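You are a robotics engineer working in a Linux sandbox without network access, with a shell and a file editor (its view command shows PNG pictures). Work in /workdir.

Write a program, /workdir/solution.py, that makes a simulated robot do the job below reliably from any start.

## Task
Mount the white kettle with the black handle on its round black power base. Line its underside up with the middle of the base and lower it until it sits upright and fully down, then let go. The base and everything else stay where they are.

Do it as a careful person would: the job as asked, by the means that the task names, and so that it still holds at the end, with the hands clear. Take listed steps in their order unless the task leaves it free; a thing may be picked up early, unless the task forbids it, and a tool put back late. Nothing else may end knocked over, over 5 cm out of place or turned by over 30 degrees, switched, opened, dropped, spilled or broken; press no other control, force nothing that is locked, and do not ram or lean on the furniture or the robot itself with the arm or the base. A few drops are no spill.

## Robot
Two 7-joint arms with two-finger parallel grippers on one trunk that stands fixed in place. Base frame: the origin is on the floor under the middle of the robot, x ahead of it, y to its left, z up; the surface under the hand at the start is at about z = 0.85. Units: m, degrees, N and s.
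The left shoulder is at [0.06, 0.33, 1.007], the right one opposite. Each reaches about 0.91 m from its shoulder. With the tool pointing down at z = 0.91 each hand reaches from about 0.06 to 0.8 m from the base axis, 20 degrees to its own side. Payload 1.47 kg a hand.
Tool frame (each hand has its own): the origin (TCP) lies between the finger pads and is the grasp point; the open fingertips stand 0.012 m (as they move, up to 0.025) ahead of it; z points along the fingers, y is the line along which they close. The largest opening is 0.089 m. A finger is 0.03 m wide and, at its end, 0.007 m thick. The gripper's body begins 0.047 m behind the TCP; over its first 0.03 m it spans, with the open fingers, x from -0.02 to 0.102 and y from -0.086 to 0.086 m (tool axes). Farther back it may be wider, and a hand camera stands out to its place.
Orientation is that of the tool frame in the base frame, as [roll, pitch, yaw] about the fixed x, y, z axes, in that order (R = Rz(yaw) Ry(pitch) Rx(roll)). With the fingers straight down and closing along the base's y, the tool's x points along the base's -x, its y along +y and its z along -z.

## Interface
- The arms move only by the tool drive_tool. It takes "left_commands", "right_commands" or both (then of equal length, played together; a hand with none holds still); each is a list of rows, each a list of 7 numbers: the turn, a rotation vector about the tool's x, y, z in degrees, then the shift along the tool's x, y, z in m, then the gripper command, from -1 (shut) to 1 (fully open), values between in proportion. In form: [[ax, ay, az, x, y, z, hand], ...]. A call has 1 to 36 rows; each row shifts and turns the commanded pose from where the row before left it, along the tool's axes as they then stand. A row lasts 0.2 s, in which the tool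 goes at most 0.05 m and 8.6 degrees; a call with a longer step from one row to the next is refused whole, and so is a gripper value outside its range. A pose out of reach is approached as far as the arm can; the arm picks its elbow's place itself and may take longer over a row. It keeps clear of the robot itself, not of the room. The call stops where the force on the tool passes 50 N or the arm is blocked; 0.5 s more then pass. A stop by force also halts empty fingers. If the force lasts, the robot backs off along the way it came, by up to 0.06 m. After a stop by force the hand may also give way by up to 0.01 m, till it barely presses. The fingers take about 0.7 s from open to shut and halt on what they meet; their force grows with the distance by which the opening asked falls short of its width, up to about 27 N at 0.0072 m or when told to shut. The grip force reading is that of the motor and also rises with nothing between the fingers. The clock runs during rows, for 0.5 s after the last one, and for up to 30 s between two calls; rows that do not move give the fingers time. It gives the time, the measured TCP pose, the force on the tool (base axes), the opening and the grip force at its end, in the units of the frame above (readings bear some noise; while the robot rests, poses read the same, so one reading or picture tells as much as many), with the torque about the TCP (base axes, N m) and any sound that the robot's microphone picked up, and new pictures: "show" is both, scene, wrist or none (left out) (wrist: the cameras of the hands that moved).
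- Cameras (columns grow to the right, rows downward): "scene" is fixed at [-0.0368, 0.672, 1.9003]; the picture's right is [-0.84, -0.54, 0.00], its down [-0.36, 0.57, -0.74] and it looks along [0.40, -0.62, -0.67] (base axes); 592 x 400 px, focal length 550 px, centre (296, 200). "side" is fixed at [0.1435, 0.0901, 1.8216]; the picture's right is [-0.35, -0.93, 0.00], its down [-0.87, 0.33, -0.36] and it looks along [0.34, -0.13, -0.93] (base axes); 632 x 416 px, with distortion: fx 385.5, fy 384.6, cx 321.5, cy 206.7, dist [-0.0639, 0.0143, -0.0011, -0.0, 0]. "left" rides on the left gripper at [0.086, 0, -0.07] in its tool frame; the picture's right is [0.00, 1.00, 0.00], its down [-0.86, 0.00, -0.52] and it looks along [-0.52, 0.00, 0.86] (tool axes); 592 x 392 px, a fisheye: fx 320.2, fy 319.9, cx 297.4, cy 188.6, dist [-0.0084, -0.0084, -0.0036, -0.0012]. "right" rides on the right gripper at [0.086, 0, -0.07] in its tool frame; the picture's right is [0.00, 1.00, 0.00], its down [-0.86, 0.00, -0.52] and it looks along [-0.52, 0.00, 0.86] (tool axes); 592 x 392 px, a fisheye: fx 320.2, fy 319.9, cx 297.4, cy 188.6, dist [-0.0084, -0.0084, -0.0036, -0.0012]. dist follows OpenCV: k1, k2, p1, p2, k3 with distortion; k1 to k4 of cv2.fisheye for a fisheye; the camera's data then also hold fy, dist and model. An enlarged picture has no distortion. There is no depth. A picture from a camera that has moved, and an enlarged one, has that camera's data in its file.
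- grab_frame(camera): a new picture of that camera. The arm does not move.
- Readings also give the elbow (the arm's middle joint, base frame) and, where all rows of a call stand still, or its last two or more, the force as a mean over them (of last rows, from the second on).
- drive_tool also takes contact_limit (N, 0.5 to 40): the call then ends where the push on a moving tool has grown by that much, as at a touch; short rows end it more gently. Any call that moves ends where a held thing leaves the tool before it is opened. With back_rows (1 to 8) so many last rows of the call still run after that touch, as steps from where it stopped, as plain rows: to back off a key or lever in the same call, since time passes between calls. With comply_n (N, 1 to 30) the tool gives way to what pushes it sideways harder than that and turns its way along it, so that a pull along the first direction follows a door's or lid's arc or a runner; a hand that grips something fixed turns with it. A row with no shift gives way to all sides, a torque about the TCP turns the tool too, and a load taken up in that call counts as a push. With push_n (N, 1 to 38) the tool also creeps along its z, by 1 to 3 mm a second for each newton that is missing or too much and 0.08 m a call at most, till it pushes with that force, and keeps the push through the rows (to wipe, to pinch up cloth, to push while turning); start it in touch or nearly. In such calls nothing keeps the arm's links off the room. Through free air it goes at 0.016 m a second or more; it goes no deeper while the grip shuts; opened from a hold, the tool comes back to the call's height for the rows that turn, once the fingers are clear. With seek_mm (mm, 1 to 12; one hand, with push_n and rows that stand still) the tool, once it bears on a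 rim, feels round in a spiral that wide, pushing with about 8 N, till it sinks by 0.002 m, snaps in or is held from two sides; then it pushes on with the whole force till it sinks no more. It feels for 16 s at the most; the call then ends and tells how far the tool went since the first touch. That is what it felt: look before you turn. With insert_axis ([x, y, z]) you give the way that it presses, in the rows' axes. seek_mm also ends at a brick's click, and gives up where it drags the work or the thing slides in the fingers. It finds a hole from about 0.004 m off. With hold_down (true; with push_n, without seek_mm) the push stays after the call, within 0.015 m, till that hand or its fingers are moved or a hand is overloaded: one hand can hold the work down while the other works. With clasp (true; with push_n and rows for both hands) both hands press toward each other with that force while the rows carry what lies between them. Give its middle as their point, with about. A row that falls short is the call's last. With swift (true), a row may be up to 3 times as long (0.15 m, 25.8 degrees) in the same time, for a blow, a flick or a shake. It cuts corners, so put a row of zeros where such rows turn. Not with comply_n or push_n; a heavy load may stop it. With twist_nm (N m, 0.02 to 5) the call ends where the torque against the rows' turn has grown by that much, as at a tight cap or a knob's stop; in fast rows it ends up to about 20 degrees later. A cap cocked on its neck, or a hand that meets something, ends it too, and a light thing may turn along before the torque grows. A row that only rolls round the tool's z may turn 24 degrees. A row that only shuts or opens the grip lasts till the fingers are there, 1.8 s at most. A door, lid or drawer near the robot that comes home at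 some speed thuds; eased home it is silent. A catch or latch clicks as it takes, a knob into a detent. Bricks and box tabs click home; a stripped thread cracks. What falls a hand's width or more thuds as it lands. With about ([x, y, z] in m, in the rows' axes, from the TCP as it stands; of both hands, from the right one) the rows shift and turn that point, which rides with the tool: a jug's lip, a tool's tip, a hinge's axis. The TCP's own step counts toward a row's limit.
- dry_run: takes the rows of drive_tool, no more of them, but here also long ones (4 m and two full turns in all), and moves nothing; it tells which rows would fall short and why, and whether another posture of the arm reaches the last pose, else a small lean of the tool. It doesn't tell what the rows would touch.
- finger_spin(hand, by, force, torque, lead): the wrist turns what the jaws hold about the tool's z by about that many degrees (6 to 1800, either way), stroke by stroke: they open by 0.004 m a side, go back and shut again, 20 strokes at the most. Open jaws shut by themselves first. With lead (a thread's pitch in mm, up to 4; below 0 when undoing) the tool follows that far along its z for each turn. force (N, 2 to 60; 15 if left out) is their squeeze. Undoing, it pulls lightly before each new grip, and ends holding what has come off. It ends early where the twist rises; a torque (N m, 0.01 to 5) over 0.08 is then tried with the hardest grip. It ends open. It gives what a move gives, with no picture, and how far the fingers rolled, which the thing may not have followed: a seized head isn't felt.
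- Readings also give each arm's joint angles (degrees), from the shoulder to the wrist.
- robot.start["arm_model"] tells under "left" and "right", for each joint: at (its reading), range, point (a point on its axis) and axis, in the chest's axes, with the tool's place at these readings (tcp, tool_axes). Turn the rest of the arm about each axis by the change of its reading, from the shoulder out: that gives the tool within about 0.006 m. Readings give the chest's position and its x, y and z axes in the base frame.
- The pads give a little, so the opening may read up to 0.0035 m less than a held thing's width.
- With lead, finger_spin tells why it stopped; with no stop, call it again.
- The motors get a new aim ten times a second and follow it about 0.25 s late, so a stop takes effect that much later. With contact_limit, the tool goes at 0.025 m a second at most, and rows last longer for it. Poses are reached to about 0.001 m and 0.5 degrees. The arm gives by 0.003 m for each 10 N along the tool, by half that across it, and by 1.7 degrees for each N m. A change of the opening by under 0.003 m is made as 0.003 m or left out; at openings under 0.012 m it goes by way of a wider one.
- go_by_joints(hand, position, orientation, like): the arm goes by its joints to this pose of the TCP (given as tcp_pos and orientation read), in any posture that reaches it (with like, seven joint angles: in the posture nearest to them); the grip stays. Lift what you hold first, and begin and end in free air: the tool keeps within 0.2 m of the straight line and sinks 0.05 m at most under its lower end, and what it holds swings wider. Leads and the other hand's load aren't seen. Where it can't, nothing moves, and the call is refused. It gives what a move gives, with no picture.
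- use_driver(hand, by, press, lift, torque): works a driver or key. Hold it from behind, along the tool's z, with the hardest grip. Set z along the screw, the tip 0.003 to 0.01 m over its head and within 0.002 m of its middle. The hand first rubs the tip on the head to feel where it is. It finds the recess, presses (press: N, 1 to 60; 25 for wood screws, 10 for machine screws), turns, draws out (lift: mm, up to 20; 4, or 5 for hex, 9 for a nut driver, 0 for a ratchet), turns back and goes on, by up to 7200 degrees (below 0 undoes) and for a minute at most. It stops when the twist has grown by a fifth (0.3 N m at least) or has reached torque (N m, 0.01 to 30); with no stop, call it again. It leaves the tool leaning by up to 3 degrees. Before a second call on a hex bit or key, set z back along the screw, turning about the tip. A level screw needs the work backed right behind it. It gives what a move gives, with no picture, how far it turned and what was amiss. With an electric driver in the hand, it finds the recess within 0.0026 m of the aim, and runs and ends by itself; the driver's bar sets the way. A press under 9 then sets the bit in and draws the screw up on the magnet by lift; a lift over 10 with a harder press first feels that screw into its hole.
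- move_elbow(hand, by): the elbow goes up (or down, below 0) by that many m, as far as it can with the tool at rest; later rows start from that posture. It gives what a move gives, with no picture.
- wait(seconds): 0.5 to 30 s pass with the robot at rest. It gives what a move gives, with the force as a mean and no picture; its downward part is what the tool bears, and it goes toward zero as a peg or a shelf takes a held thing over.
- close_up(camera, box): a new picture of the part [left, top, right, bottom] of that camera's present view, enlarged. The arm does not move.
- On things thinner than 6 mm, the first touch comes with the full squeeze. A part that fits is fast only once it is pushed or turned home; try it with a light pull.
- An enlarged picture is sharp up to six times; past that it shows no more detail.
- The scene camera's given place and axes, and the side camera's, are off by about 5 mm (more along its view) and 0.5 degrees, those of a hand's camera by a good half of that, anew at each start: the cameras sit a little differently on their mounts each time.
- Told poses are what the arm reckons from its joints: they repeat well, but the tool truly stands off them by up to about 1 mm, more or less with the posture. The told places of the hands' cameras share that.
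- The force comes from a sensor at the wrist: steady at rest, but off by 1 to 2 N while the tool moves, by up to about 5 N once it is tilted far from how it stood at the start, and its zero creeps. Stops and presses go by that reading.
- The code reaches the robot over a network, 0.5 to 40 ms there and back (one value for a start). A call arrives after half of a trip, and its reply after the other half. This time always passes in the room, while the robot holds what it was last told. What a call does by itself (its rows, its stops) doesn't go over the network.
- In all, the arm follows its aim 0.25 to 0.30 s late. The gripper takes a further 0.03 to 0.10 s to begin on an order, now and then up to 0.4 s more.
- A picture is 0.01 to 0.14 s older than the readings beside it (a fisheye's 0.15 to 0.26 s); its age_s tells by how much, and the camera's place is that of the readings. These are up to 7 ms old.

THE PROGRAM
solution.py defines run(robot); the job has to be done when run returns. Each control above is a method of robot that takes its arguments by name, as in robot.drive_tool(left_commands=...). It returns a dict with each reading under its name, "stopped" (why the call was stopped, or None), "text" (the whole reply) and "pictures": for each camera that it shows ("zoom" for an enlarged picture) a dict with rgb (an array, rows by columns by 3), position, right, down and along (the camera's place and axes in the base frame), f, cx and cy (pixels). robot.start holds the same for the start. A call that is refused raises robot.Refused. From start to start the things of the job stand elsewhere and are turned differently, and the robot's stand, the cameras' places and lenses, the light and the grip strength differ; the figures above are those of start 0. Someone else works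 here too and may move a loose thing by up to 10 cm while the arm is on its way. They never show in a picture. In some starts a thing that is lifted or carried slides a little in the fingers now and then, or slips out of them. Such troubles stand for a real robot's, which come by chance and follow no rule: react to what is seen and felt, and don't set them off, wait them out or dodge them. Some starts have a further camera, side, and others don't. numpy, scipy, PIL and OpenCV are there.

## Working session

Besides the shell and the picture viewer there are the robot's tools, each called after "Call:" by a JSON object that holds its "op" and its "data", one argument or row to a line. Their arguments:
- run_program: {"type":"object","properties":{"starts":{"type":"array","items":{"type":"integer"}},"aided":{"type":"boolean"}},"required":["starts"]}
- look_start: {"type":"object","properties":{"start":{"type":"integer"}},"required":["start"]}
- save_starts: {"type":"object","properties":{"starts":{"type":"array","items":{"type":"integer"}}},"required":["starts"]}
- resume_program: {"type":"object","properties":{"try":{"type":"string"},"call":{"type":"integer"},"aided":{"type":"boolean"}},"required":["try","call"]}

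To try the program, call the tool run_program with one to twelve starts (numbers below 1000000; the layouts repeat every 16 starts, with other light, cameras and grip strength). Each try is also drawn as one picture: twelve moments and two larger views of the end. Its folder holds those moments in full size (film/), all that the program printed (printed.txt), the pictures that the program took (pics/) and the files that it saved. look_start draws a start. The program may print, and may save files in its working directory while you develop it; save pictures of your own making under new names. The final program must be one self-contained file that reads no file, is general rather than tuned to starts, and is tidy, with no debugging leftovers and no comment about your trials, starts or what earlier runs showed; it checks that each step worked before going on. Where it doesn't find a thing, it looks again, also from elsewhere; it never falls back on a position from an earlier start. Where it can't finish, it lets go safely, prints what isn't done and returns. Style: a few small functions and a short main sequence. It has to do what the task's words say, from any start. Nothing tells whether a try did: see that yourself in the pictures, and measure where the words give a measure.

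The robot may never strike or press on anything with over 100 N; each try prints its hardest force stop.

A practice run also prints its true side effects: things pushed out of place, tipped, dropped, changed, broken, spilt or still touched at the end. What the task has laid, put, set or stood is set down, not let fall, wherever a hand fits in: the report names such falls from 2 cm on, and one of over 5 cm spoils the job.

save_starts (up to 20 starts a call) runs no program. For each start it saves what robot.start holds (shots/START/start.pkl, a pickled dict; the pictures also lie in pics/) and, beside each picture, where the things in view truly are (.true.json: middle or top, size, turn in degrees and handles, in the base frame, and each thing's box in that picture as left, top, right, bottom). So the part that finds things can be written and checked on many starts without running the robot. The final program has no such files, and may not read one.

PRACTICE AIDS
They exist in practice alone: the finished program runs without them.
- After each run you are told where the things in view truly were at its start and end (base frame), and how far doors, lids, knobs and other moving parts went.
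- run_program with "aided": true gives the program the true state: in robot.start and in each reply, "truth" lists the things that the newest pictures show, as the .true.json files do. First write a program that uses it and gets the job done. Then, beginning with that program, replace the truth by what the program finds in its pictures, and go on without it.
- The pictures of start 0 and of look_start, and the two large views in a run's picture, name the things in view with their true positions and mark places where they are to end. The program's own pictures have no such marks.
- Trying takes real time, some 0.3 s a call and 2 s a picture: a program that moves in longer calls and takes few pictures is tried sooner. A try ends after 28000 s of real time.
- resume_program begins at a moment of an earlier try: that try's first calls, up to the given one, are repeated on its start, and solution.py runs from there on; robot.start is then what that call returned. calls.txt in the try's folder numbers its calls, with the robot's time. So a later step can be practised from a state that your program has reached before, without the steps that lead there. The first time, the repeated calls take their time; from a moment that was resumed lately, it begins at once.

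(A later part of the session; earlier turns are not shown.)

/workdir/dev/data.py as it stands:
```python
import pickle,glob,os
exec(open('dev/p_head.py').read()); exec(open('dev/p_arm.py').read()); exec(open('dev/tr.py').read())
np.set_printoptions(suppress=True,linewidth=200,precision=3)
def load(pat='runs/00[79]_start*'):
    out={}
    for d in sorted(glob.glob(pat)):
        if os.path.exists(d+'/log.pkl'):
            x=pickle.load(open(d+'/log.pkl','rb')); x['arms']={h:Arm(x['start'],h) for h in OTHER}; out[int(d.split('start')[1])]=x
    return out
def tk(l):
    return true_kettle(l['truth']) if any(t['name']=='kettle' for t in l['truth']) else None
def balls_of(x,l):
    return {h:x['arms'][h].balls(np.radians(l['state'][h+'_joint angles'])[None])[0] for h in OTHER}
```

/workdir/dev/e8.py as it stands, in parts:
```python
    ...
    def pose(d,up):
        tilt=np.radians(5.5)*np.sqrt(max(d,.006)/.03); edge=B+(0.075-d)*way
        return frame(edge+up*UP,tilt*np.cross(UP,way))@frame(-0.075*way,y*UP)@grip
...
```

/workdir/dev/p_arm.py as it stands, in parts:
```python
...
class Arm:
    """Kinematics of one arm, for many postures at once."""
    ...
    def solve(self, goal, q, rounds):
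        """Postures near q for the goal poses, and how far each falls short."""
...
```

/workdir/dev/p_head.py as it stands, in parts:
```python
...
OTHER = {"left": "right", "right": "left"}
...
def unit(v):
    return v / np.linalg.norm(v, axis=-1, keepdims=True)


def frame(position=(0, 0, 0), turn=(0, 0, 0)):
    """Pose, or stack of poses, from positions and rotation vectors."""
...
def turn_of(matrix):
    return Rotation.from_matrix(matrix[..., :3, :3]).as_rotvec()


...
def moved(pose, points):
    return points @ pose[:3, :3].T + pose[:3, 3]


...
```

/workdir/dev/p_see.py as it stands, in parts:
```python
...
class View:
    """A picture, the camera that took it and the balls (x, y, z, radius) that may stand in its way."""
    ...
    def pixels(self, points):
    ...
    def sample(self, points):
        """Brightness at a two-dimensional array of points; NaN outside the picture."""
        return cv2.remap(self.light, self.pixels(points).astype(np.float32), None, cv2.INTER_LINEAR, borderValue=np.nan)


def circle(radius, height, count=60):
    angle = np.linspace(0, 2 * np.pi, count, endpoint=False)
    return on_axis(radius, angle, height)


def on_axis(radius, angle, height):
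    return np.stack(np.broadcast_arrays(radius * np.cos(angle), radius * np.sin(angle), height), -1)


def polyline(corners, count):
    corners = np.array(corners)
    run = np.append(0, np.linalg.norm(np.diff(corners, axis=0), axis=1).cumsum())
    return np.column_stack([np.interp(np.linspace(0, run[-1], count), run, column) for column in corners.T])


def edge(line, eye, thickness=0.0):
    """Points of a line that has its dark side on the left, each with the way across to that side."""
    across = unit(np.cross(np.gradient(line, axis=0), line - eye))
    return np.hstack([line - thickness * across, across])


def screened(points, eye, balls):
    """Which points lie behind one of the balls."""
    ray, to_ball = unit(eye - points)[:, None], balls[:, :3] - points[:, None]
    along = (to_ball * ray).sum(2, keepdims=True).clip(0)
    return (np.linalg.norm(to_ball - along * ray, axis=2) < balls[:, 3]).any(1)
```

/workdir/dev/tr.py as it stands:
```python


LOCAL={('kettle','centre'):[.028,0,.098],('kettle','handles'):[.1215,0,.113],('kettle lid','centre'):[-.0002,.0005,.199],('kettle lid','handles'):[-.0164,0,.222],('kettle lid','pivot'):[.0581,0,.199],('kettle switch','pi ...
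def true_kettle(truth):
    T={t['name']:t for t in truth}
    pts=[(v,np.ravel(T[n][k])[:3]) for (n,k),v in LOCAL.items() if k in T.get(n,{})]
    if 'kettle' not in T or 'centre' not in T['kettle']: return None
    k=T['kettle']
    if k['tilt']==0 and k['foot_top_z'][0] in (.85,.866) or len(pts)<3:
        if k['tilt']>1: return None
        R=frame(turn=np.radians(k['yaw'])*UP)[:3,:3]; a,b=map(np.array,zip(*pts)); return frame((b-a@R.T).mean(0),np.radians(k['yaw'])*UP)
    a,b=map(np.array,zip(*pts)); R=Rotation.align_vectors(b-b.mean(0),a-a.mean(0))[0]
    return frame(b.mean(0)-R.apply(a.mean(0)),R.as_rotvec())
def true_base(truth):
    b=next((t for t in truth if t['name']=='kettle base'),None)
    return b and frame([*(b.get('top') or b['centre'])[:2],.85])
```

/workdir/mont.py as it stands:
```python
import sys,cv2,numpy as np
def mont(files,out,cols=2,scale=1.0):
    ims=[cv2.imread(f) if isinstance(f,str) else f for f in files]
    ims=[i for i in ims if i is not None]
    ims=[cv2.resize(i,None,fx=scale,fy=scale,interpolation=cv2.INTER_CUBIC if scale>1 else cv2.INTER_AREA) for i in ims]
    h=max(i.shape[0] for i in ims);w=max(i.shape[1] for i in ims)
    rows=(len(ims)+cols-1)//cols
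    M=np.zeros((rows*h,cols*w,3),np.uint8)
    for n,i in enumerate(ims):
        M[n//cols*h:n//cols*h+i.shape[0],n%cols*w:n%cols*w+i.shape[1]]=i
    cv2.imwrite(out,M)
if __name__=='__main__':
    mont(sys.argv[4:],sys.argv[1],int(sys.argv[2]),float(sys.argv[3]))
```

View /workdir/v/a.png

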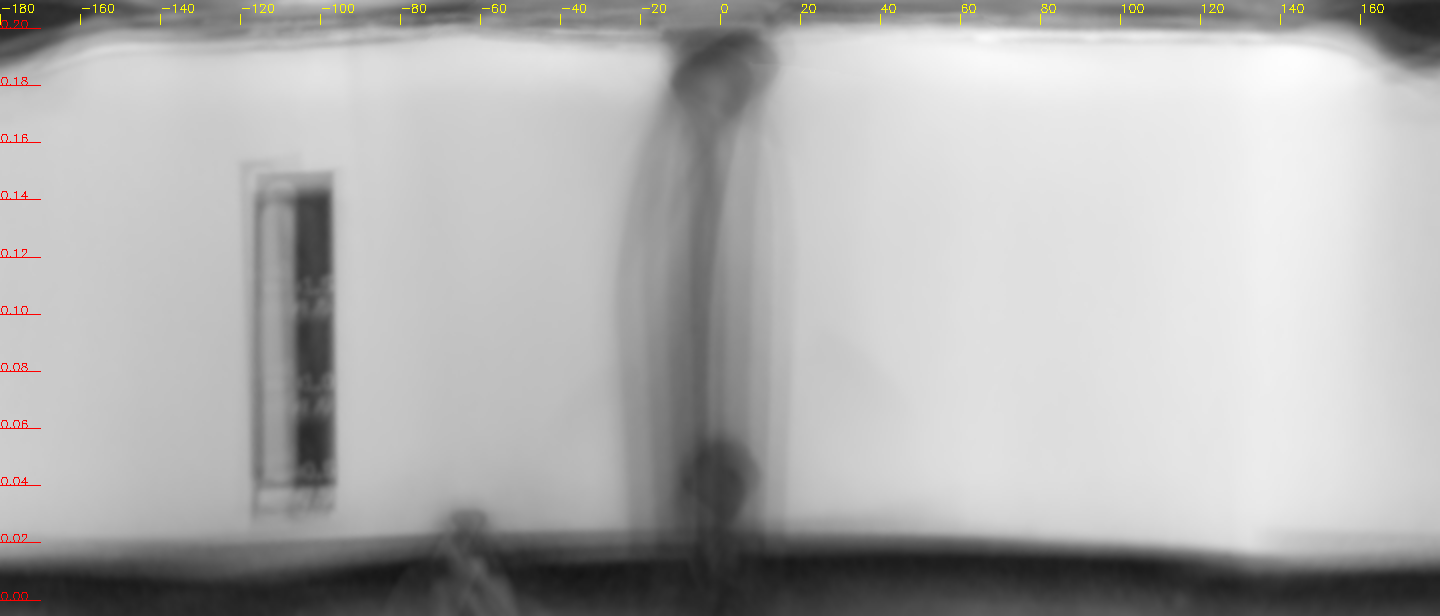

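```bash
cd /workdir; cat >> dev/p_see.py <<'E'


# ---------------------------------------------------------------- outlines

BODY_HEIGHTS, BODY_RADII = [0.015, 0.07, 0.13, 0.195], [0.078, 0.0738, 0.0688, 0.063]
HANDLE_RADIUS = 0.0118
HANDLE = polyline([[0.066, 0, 0.183], [0.095, 0, 0.181], [0.113, 0, 0.174], [0.1215, 0, 0.158], [0.1245, 0, 0.115],
                   [0.1265, 0, 0.07], [0.121, 0, 0.05], [0.105, 0, 0.041], [0.08, 0, 0.04]], 36)


def body_radius(height):
    return np.interp(height, BODY_HEIGHTS, BODY_RADII)


def on_body(degrees, height):
    return on_axis(body_radius(height), np.radians(degrees), height)


def kettle_parts(eye):
    heights = np.linspace(0.025, 0.18, 24)
    taper = np.gradient(body_radius(heights), heights)
    spread = np.degrees(np.arccos(((body_radius(heights) + taper * (eye[2] - heights)) / np.hypot(*eye[:2])).clip(-1, 1)))
    bearing = np.degrees(np.arctan2(eye[1], eye[0]))
    gauge = np.linspace(0.045, 0.14, 10)
    lines = [on_body(bearing - spread, heights), on_body(bearing + spread, heights)[::-1],
             on_body(bearing + np.linspace(80, -80, 32), 0.015), on_body(np.linspace(-150, 150, 50), 0.195),
             on_body(-97, gauge), on_body(-107, gauge)[::-1]]
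    return [edge(line, eye) for line in lines] + [edge(line, eye, HANDLE_RADIUS) for line in (HANDLE, HANDLE[::-1])]


def kettle_edges(eye):
    """The kettle's edges that show from an eye given in its own frame."""
    edges = np.vstack(kettle_parts(eye))
    return edges[kettle_shown(edges[:, :3], eye)]


def kettle_shown(points, eye):
    rays = points[:, None] + unit(eye - points)[:, None] * np.linspace(0.003, 0.2, 30)[:, None]
    in_body = (np.hypot(rays[..., 0], rays[..., 1]) < body_radius(rays[..., 2]) - 0.001) & (rays[..., 2] < 0.195)
    handle = np.column_stack([HANDLE, np.full(len(HANDLE), HANDLE_RADIUS - 0.001)])
    return ~in_body.any(1) & ~screened(points, eye, handle)


def measure(view, pose, outline, reach):
    """Seek the outline's edges within reach: points, ways across, offsets and contrast."""
    edges = outline(moved(np.linalg.inv(pose), view.eye))
    points, across = moved(pose, edges[:, :3]), edges[:, 3:] @ pose[:3, :3].T
    offsets = np.linspace(-reach, reach, 33)
    light = view.sample(points[:, None] + offsets[:, None] * across[:, None])
    drop = np.nan_to_num(light[:, :-4] - light[:, 4:])
    return points, across, offsets[2:-2], drop, light
E
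cat > dev/v2.py <<'E'
exec(open('dev/data.py').read()); exec(open('dev/p_see.py').read())
import sys
from mont import mont
D=load()
def draw(v,pose,outline,col=(0,255,0),im=None,sc=1):
    if im is None: im=np.ascontiguousarray((255*(v.picture['rgb'][...,::-1]/255.)**0.6).astype(np.uint8)); im=cv2.resize(im,None,fx=sc,fy=sc)
    e=outline(moved(np.linalg.inv(pose),v.eye)); a=v.pixels(moved(pose,e[:,:3])); b=v.pixels(moved(pose,e[:,:3]+.003*e[:,3:]))
    for p,q in zip((a+.5)*sc-.5,(b+.5)*sc-.5):
        cv2.line(im,tuple((p*16).astype(int)),tuple((q*16).astype(int)),col,1,cv2.LINE_AA,4); cv2.circle(im,tuple((p*16).astype(int)),16,(0,0,255),-1,cv2.LINE_AA,4)
    return im
ims=[]
for s,i in ((16,7),(16,9),(17,7),(16,12),(18,21),(19,7)):
    l=D[s]['log'][i]; v=View(l['pic'],None); ims.append(np.ascontiguousarray(draw(v,tk(l),kettle_edges)[::-1,::-1]))
mont(ims,'v/a.png',3,1.0)
E
PYTHONPATH=$PYTHONPATH:. python3 dev/v2.py
```

```text
(no output)
```

View /workdir/v/a.png

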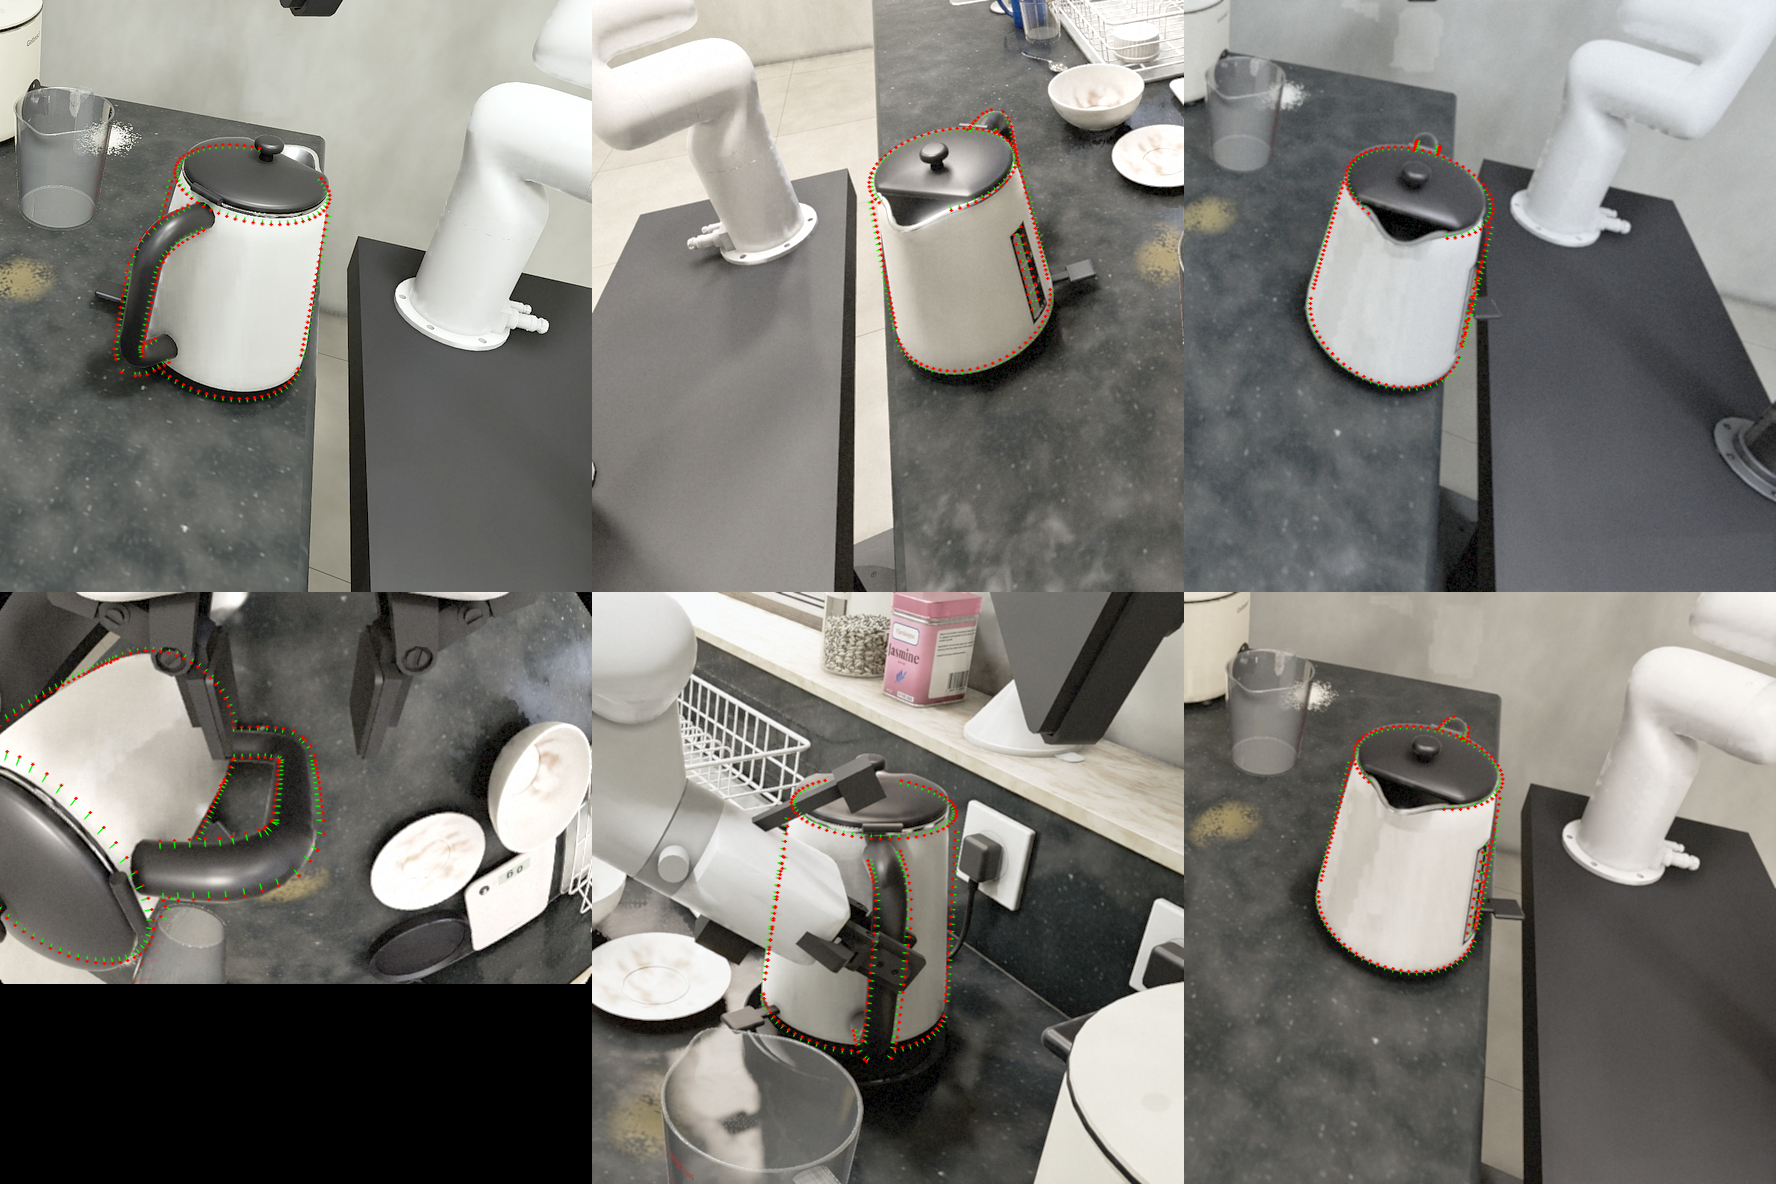

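```bash
cd /workdir; python3 - <<'E'
s=open('dev/p_see.py').read()
s=s[:s.index('def measure')]
s=s.replace("on_body(np.linspace(-150, 150, 50), 0.195)","on_body(collar[np.cos(np.radians(collar)) > -0.87], 0.195)").replace("    gauge = np","    collar = bearing + np.linspace(-100, 100, 36)\n    gauge = np")
s+='''def seek_edges(view, pose, outline, reach):
    """Seek the outline's edges within reach: their points, ways across, offsets and clearness (0 to 1)."""
    edges = outline(moved(np.linalg.inv(pose), view.eye))
    points, across = moved(pose, edges[:, :3]), edges[:, 3:] @ pose[:3, :3].T
    offsets = np.arange(-reach, reach + 1e-6, 0.0004)
    line = points[:, None] + offsets[:, None] * across[:, None]
    drop = view.sample(line - 0.001 * across[:, None]) - view.sample(line + 0.001 * across[:, None])
    shown = ~np.isnan(drop).any(1) & ~screened(points, view.eye, view.screens)
    drop = drop[shown]
    peak = (drop >= np.roll(drop, 1, 1)) & (drop >= np.roll(drop, -1, 1)) & (np.abs(offsets) < reach - 0.0003)
    clear = np.where(peak, drop.clip(0) ** 2 / (drop ** 2 + 0.08 ** 2), 0)
    best = (clear * (1 - 0.5 * (offsets / reach) ** 2)).argmax(1)
    return points[shown], across[shown], offsets[best], clear[np.arange(len(best)), best]


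def fit(view, guess, outline, slack):
    """Fit an outline to the picture; slack is how far the pose may stray from guess in shift and turn."""
    pose, stiffness = guess, np.array(slack) ** -2.0
    for reach in (0.02, 0.016, 0.012, 0.008, 0.006, 0.004, 0.004, 0.004):
        points, across, offset, clear = seek_edges(view, pose, outline, reach)
        jac = np.hstack([across, np.cross(points - pose[:3, 3], across)])
        strayed = np.append((pose - guess)[:3, 3], turn_of(pose @ np.linalg.inv(guess)))
        step = np.zeros(6)
        for spread in reach * np.array([1, 0.7, 0.5, 0.35, 0.25]):
            weighted = jac.T * clear / (1 + ((offset - jac @ step) / spread) ** 2) ** 2 / (reach / 2) ** 2
            step = np.linalg.solve(weighted @ jac + np.diag(stiffness), weighted @ offset - stiffness * strayed)
        pose = frame(pose[:3, 3] + step[:3], step[3:]) @ frame(turn=turn_of(pose))
    return pose


def support(view, pose, outline):
    """How many of the outline's points have an edge on them, and how many could."""
    *_, offset, clear = seek_edges(view, pose, outline, 0.004)
    return (clear * np.exp(-(offset / 0.0015) ** 2)).sum(), len(clear)
'''
open('dev/p_see.py','w').write(s)
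E
cat >> dev/data.py <<'E'
def view_of(x,l):
    b=balls_of(x,l); o=OTHER.get(l['cam'])
    return View(l['pic'],np.column_stack([b[o],0.8*Arm.RADII]))
def draw(v,pose,outline,col=(0,255,0),im=None,sc=1):
    if im is None: im=np.ascontiguousarray((255*(v.picture['rgb'][...,::-1]/255.)**0.6).astype(np.uint8)); im=cv2.resize(im,None,fx=sc,fy=sc)
    e=outline(moved(np.linalg.inv(pose),v.eye)); e=e[~screened(moved(pose,e[:,:3]),v.eye,v.screens)]; a=v.pixels(moved(pose,e[:,:3])); b=v.pixels(moved(pose,e[:,:3]+.003*e[:,3:]))
    for p,q in zip((a+.5)*sc-.5,(b+.5)*sc-.5):
        cv2.line(im,tuple((p*16).astype(int)),tuple((q*16).astype(int)),col,1,cv2.LINE_AA,4); cv2.circle(im,tuple((p*16).astype(int)),16,(0,0,255),-1,cv2.LINE_AA,4)
    return im
def err(P,K):
    return np.r_[(P-K)[:3,3]*1000,np.degrees(turn_of(P@np.linalg.inv(K)))]
E
cat > dev/v3.py <<'E'
exec(open('dev/data.py').read()); exec(open('dev/p_see.py').read())
import time
D=load()
parts=[[] for _ in range(8)]; E=[]
for s,x in D.items():
    for i in (7,9,10,12):
        l=x['log'][i]; K=tk(l)
        if K is None: continue
        v=view_of(x,l); t=time.time(); P=fit(v,K,kettle_edges,[.004,.004,.004,.005,.005,.1]); t=time.time()-t
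        su=support(v,P,kettle_edges); E.append(err(P,K))
        if s<19: print(s,i,err(P,K).round(1),round(su[0]),su[1],round(t,2))
        e=moved(np.linalg.inv(P),v.eye)
        for j,pt in enumerate(kettle_parts(e)):
            pt=pt[kettle_shown(pt[:,:3],e)]
            if not len(pt): continue
            p,a,o,c=seek_edges(v,P,lambda _:pt,.005); pl=moved(np.linalg.inv(P),p); al=a@P[:3,:3]
            parts[j]+=[(*pp,*aa,oo,i,np.degrees(np.arctan2(pp[1]*e[0]-pp[0]*e[1],pp[:2]@e[:2]))) for pp,aa,oo,cc in zip(pl,al,o,c) if cc>.6]
E=np.array(E); print(E.mean(0),E.std(0))
parts=[np.array(p) for p in parts]
for nm,sel in (('far',(7,9)),('near',(10,12))):
  print(nm)
  for j in (0,1):
    p=parts[j]; p=p[np.isin(p[:,7],sel)]; print('side',[round(np.median(p[abs(p[:,2]-z)<.004,6])*1000,1) for z in np.linspace(.025,.18,24)[::2]])
  for j in (2,3):
    p=parts[j]; p=p[np.isin(p[:,7],sel)]; print('ring',[round(np.median(p[abs(p[:,8]-a)<10,6])*1000,1) for a in range(-100,101,20)])
  for j in (4,5): p=parts[j]; p=p[np.isin(p[:,7],sel)] if len(p) else p; print('gauge',len(p),len(p) and np.median(p[:,6]))
p=np.vstack(parts[6:]); c=p[:,:3]+HANDLE_RADIUS*p[:,3:6]; k=np.linalg.norm(c[:,None]-HANDLE,axis=2).argmin(1)
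T=unit(np.gradient(HANDLE,axis=0)); N=np.cross(T,[0,1,0])
for i in range(0,36,2):
    q=p[k==i]; A=np.c_[q[:,3:6]@N[i],q[:,4],np.ones(len(q))]; w=np.ones(len(q))
    for _ in range(10): b=np.linalg.lstsq(A*w[:,None],q[:,6]*w,rcond=None)[0]; w=1/(1+((q[:,6]-A@b)/.0015)**2)
    print(i,len(q),HANDLE[i].round(4).tolist(),(HANDLE[i]+b[0]*N[i]).round(4).tolist(),(b*1000).round(1))
E
python3 dev/v3.py 2>&1 | grep -v -i warn | sed 's/np.float64//g'
```

```text
  return _methods._mean(a, axis=axis, dtype=dtype,
  ret = ret.dtype.type(ret / rcount)
5 7 [-2.7 -0.8  2.5  0.2  0.   1.5] 89 175 0.02
5 9 [-4.   5.6  0.9 -0.1  0.   3.6] 81 199 0.02
5 10 [-8.4 -4.5  1.1  0.1 -0.1  2. ] 48 162 0.02
5 12 [-3.9 -1.7  0.2  0.1 -0.   1.4] 67 155 0.02
9 7 [ 1.6 -5.6  5.3  0.1  0.1  0.8] 93 174 0.02
9 9 [ 2.9 -4.2 -2.4 -0.   0.   4.4] 74 133 0.02
9 10 [ 2.4 -5.4  3.2  0.2  0.   0.4] 53 156 0.02
9 12 [ 2.9 -2.8  1.2  0.  -0.  -0.2] 65 123 0.02
16 7 [-2.  -5.6  2.9 -0.   0.   0.3] 75 156 0.02
16 9 [ 1.9 -5.1  0.6 -0.1  0.   1.7] 74 146 0.02
16 10 [ 0.9 -7.8 -0.7  0.1  0.   1.2] 44 161 0.02
16 12 [ 0.4 -3.1  0.6  0.1  0.   0.1] 58 136 0.02
17 7 [ 4.1  1.8 -0.8  0.1  0.1 -1.6] 57 141 0.02
17 9 [-2.9 -0.   0.2 -0.  -0.1  0.2] 68 176 0.02
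17 10 [ 5.1  4.8  0.8 -0.1  0.1 -1.6] 55 175 0.02
17 12 [ 4.1  1.6 -2.8 -0.   0.1 -0.3] 59 161 0.02
18 7 [ 4.1 -1.9  0.8  0.   0.  -1.9] 70 142 0.02
18 9 [-1.3  4.   1.7 -0.   0.  -0.3] 94 186 0.02
18 10 [ 6.8  4.9 -2.  -0.1  0.  -2.3] 47 182 0.02
18 12 [ 4.6  2.3 -5.5 -0.   0.1 -1.3] 81 176 0.02
[-0.192  0.003  0.72   0.023 -0.     0.263] [3.948 4.044 2.259 0.088 0.074 1.615]
far
side [(1.4), (1.4), (1.0), (0.4), (-0.2), (-0.2), (-0.6), (-1.0), (-1.4), (-1.8), (-2.0), (-2.6)]
side [(1.0), (1.0), (0.6), (0.2), (-0.2), (-0.6), (-0.8), (-1.2), (-1.8), (-1.8), (-2.0), (-2.4)]
ring [(nan), (0.2), (0.6), (0.2), (-0.2), (-0.2), (-0.2), (-0.2), (0.2), (0.2), (nan)]
ring [(3.0), (3.4), (2.2), (0.6), (0.2), (0.2), (0.2), (0.6), (2.6), (3.4), (2.4)]
gauge 124 -0.00019999999999999792
gauge 130 0.0006000000000000024
near
side [(0.6), (0.8), (0.2), (-0.2), (-0.2), (-1.0), (-0.6), (-0.4), (-0.4), (-1.0), (-1.0), (-1.4)]
side [(1.4), (1.6), (1.4), (1.0), (0.6), (0.4), (0.0), (-0.6), (-0.8), (-1.0), (-1.4), (-1.4)]
ring [(nan), (1.4), (1.4), (0.6), (1.8), (1.8), (0.2), (0.2), (1.0), (2.6), (nan)]
ring [(2.2), (3.0), (2.6), (0.6), (0.2), (0.2), (0.2), (1.0), (2.6), (3.0), (1.8)]
gauge 106 -0.00019999999999999792
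gauge 33 -0.0005999999999999981
0 72 [0.066, 0.0, 0.183] [0.0656, 0.0, 0.1776] [-5.4  0.   1. ]
2 67 [0.0785, 0.0, 0.1821] [0.0783, 0.0, 0.179] [-3.2 -0.1  0.8]
4 76 [0.0909, 0.0, 0.1813] [0.0908, 0.0, 0.1803] [-1.  -0.1  0.7]
6 79 [0.1029, 0.0, 0.1779] [0.1031, 0.0, 0.1786] [0.7 0.  0.6]
8 88 [0.1138, 0.0, 0.1726] [0.1131, 0.0, 0.172] [-0.8 -0.1  0.8]
10 87 [0.1196, 0.0, 0.1615] [0.1201, 0.0, 0.1617] [0.5 0.  0.5]
12 67 [0.1221, 0.0, 0.1495] [0.1224, 0.0, 0.1495] [0.3 0.1 0.4]
14 69 [0.123, 0.0, 0.137] [0.1233, 0.0, 0.1371] [ 0.4 -0.   0.6]
16 67 [0.1238, 0.0, 0.1246] [0.1239, 0.0, 0.1246] [0.1 0.  0.9]
18 63 [0.1246, 0.0, 0.1121] [0.1247, 0.0, 0.1121] [0.1 0.1 1.2]
20 53 [0.1252, 0.0, 0.0996] [0.1257, 0.0, 0.0996] [0.5 0.  1.1]
22 47 [0.1257, 0.0, 0.0871] [0.1254, 0.0, 0.0871] [-0.3 -0.   1.6]
24 44 [0.1263, 0.0, 0.0746] [0.1266, 0.0, 0.0746] [ 0.3 -0.4  1.4]
26 37 [0.1244, 0.0, 0.0624] [0.1256, 0.0, 0.0621] [ 1.2 -0.1  1.5]
28 19 [0.1211, 0.0, 0.0504] [0.1183, 0.0, 0.0524] [-3.4  0.7  0.8]
30 32 [0.1104, 0.0, 0.0441] [0.1095, 0.0, 0.0456] [-1.8 -0.4  0.9]
32 30 [0.0987, 0.0, 0.0407] [0.0987, 0.0, 0.0421] [-1.3 -0.1  0.8]
34 36 [0.0862, 0.0, 0.0402] [0.0863, 0.0, 0.0383] [ 1.9 -0.4  0.8]
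```

```bash
cd /workdir; python3 - <<'E'
s=open('dev/p_see.py').read()
s=s.replace("[0.015, 0.07, 0.13, 0.195], [0.078, 0.0738, 0.0688, 0.063]","[0.015, 0.195], [0.0795, 0.0603]").replace("HANDLE_RADIUS = 0.0118","HANDLE_RADIUS = 0.011")
s=s.replace("""[[0.066, 0, 0.183], [0.095, 0, 0.181], [0.113, 0, 0.174], [0.1215, 0, 0.158], [0.1245, 0, 0.115],
                   [0.1265, 0, 0.07], [0.121, 0, 0.05], [0.105, 0, 0.041], [0.08, 0, 0.04]]""","""[[0.066, 0, 0.177], [0.1, 0, 0.18], [0.113, 0, 0.173], [0.1215, 0, 0.158], [0.1248, 0, 0.115],
                   [0.1265, 0, 0.065], [0.118, 0, 0.051], [0.1, 0, 0.042], [0.082, 0, 0.038]]""")
open('dev/p_see.py','w').write(s)
E
python3 dev/v3.py 2>&1 | grep -v -i warn | sed 's/np.float64//g' | tail -n +11
```

```text
16 7 [-1.6 -6.   4.4  0.   0.1  0.9] 107 157 0.03
16 9 [ 1.6 -4.1  1.7 -0.1 -0.1  0.8] 86 149 0.03
16 10 [ 0.5 -4.7  2.2  0.1  0.1  0.7] 69 167 0.03
16 12 [ 0.2 -4.2  1.5  0.1 -0.1  0.1] 79 140 0.03
17 7 [ 4.   0.4 -0.2 -0.  -0.1 -1.1] 78 142 0.03
17 9 [-3.  -0.3  2.9 -0.1 -0.   0.4] 97 177 0.03
17 10 [ 4.   2.4  1.  -0.1 -0.  -0.7] 76 192 0.03
17 12 [ 3.4  1.7  0.8 -0.1 -0.  -0.7] 83 164 0.03
18 7 [ 4.6 -4.1  0.1  0.   0.  -2.8] 91 141 0.03
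18 9 [-1.4  4.1  3.6 -0.1 -0.1  0. ] 131 195 0.03
18 10 [ 4.4  3.3 -3.1 -0.2 -0.  -0.7] 71 186 0.04
18 12 [ 4.8  3.  -3.2 -0.1 -0.1 -1.6] 100 176 0.04
[-0.231 -0.362  1.967 -0.008 -0.024  0.368] [3.737 3.606 2.649 0.094 0.075 1.785]
far
side [(0.4), (0.4), (0.2), (0.6), (0.2), (0.2), (0.2), (0.2), (-0.2), (-0.2), (-0.2), (-0.6)]
side [(0.2), (0.2), (0.2), (0.2), (0.2), (0.2), (-0.2), (0.0), (-0.2), (-0.2), (-0.2), (-0.2)]
ring [(nan), (-1.0), (-0.2), (0.2), (0.2), (0.2), (0.2), (0.2), (-0.2), (-1.0), (nan)]
ring [(0.6), (1.8), (0.2), (0.6), (0.2), (0.6), (0.2), (0.6), (0.2), (1.8), (0.0)]
gauge 117 -0.00019999999999999792
gauge 134 0.0006000000000000024
near
side [(0.2), (0.2), (0.6), (0.2), (0.2), (-0.2), (-0.2), (0.2), (0.2), (0.2), (-0.2), (-0.2)]
side [(0.4), (0.4), (0.2), (0.2), (0.2), (0.2), (0.2), (0.2), (-0.2), (-0.2), (0.2), (-0.2)]
ring [(nan), (1.0), (-0.2), (-0.2), (0.2), (0.2), (0.6), (-0.4), (-0.2), (1.0), (nan)]
ring [(-0.2), (1.0), (1.4), (0.2), (0.2), (0.2), (0.2), (0.6), (1.0), (1.4), (1.0)]
gauge 110 -0.00019999999999999792
gauge 36 -0.0009999999999999983
0 73 [0.066, 0.0, 0.177] [0.066, 0.0, 0.1766] [-0.4 -0.1  0.2]
2 63 [0.0782, 0.0, 0.1781] [0.0782, 0.0, 0.1779] [-0.2 -0.2 -0. ]
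4 83 [0.0904, 0.0, 0.1792] [0.0904, 0.0, 0.1792] [ 0.  -0.   0.1]
6 78 [0.1023, 0.0, 0.1788] [0.102, 0.0, 0.178] [-0.8 -0.   0.2]
8 86 [0.113, 0.0, 0.1729] [0.1123, 0.0, 0.1722] [-1.   0.   0.1]
10 87 [0.1191, 0.0, 0.1623] [0.1196, 0.0, 0.1626] [0.6 0.1 0.1]
12 71 [0.1221, 0.0, 0.1507] [0.1223, 0.0, 0.1507] [ 0.2 -0.   0.1]
14 70 [0.123, 0.0, 0.1385] [0.1232, 0.0, 0.1385] [ 0.2 -0.   0.2]
16 69 [0.1239, 0.0, 0.1263] [0.124, 0.0, 0.1263] [0.  0.  0.4]
18 66 [0.1248, 0.0, 0.1141] [0.1246, 0.0, 0.1141] [-0.2 -0.2  0.6]
20 58 [0.1252, 0.0, 0.1019] [0.1253, 0.0, 0.1019] [ 0.1 -0.1  0.7]
22 51 [0.1257, 0.0, 0.0896] [0.1259, 0.0, 0.0896] [ 0.3 -0.2  0.9]
24 47 [0.1261, 0.0, 0.0774] [0.1266, 0.0, 0.0774] [ 0.6 -0.   1.1]
26 38 [0.1265, 0.0, 0.0651] [0.1262, 0.0, 0.0652] [-0.3  0.   1.2]
28 29 [0.1202, 0.0, 0.0547] [0.1208, 0.0, 0.0543] [0.7 0.2 0.5]
30 38 [0.1109, 0.0, 0.0474] [0.111, 0.0, 0.0471] [0.4 0.2 1. ]
32 36 [0.0999, 0.0, 0.042] [0.0996, 0.0, 0.043] [-1.   0.4  0.8]
34 37 [0.088, 0.0, 0.0393] [0.0881, 0.0, 0.0386] [ 0.7 -0.1  0.4]
```

```bash
cd /workdir; cat > dev/v4.py <<'E'
exec(open('dev/data.py').read()); exec(open('dev/p_see.py').read())
from mont import mont
D=load(); ims=[]
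for s,i in ((5,6),(5,8),(9,6),(17,6),(17,8),(18,8),(19,6),(20,6),(22,8),(25,6),(27,8),(28,6),(30,8),(24,2),(26,3)):
    l=D[s]['log'][i]; im=(255*(l['pic']['rgb'][::-1,::-1,::-1]/255.)**0.55).astype(np.uint8)[120:472,120:472].copy(); cv2.putText(im,f'{s}/{i}',(3,15),0,.5,(0,255,255)); ims.append(im)
mont(ims,'v/a.png',5,1.0)
E
PYTHONPATH=$PYTHONPATH:. python3 dev/v4.py
```

```text
(no output)
```

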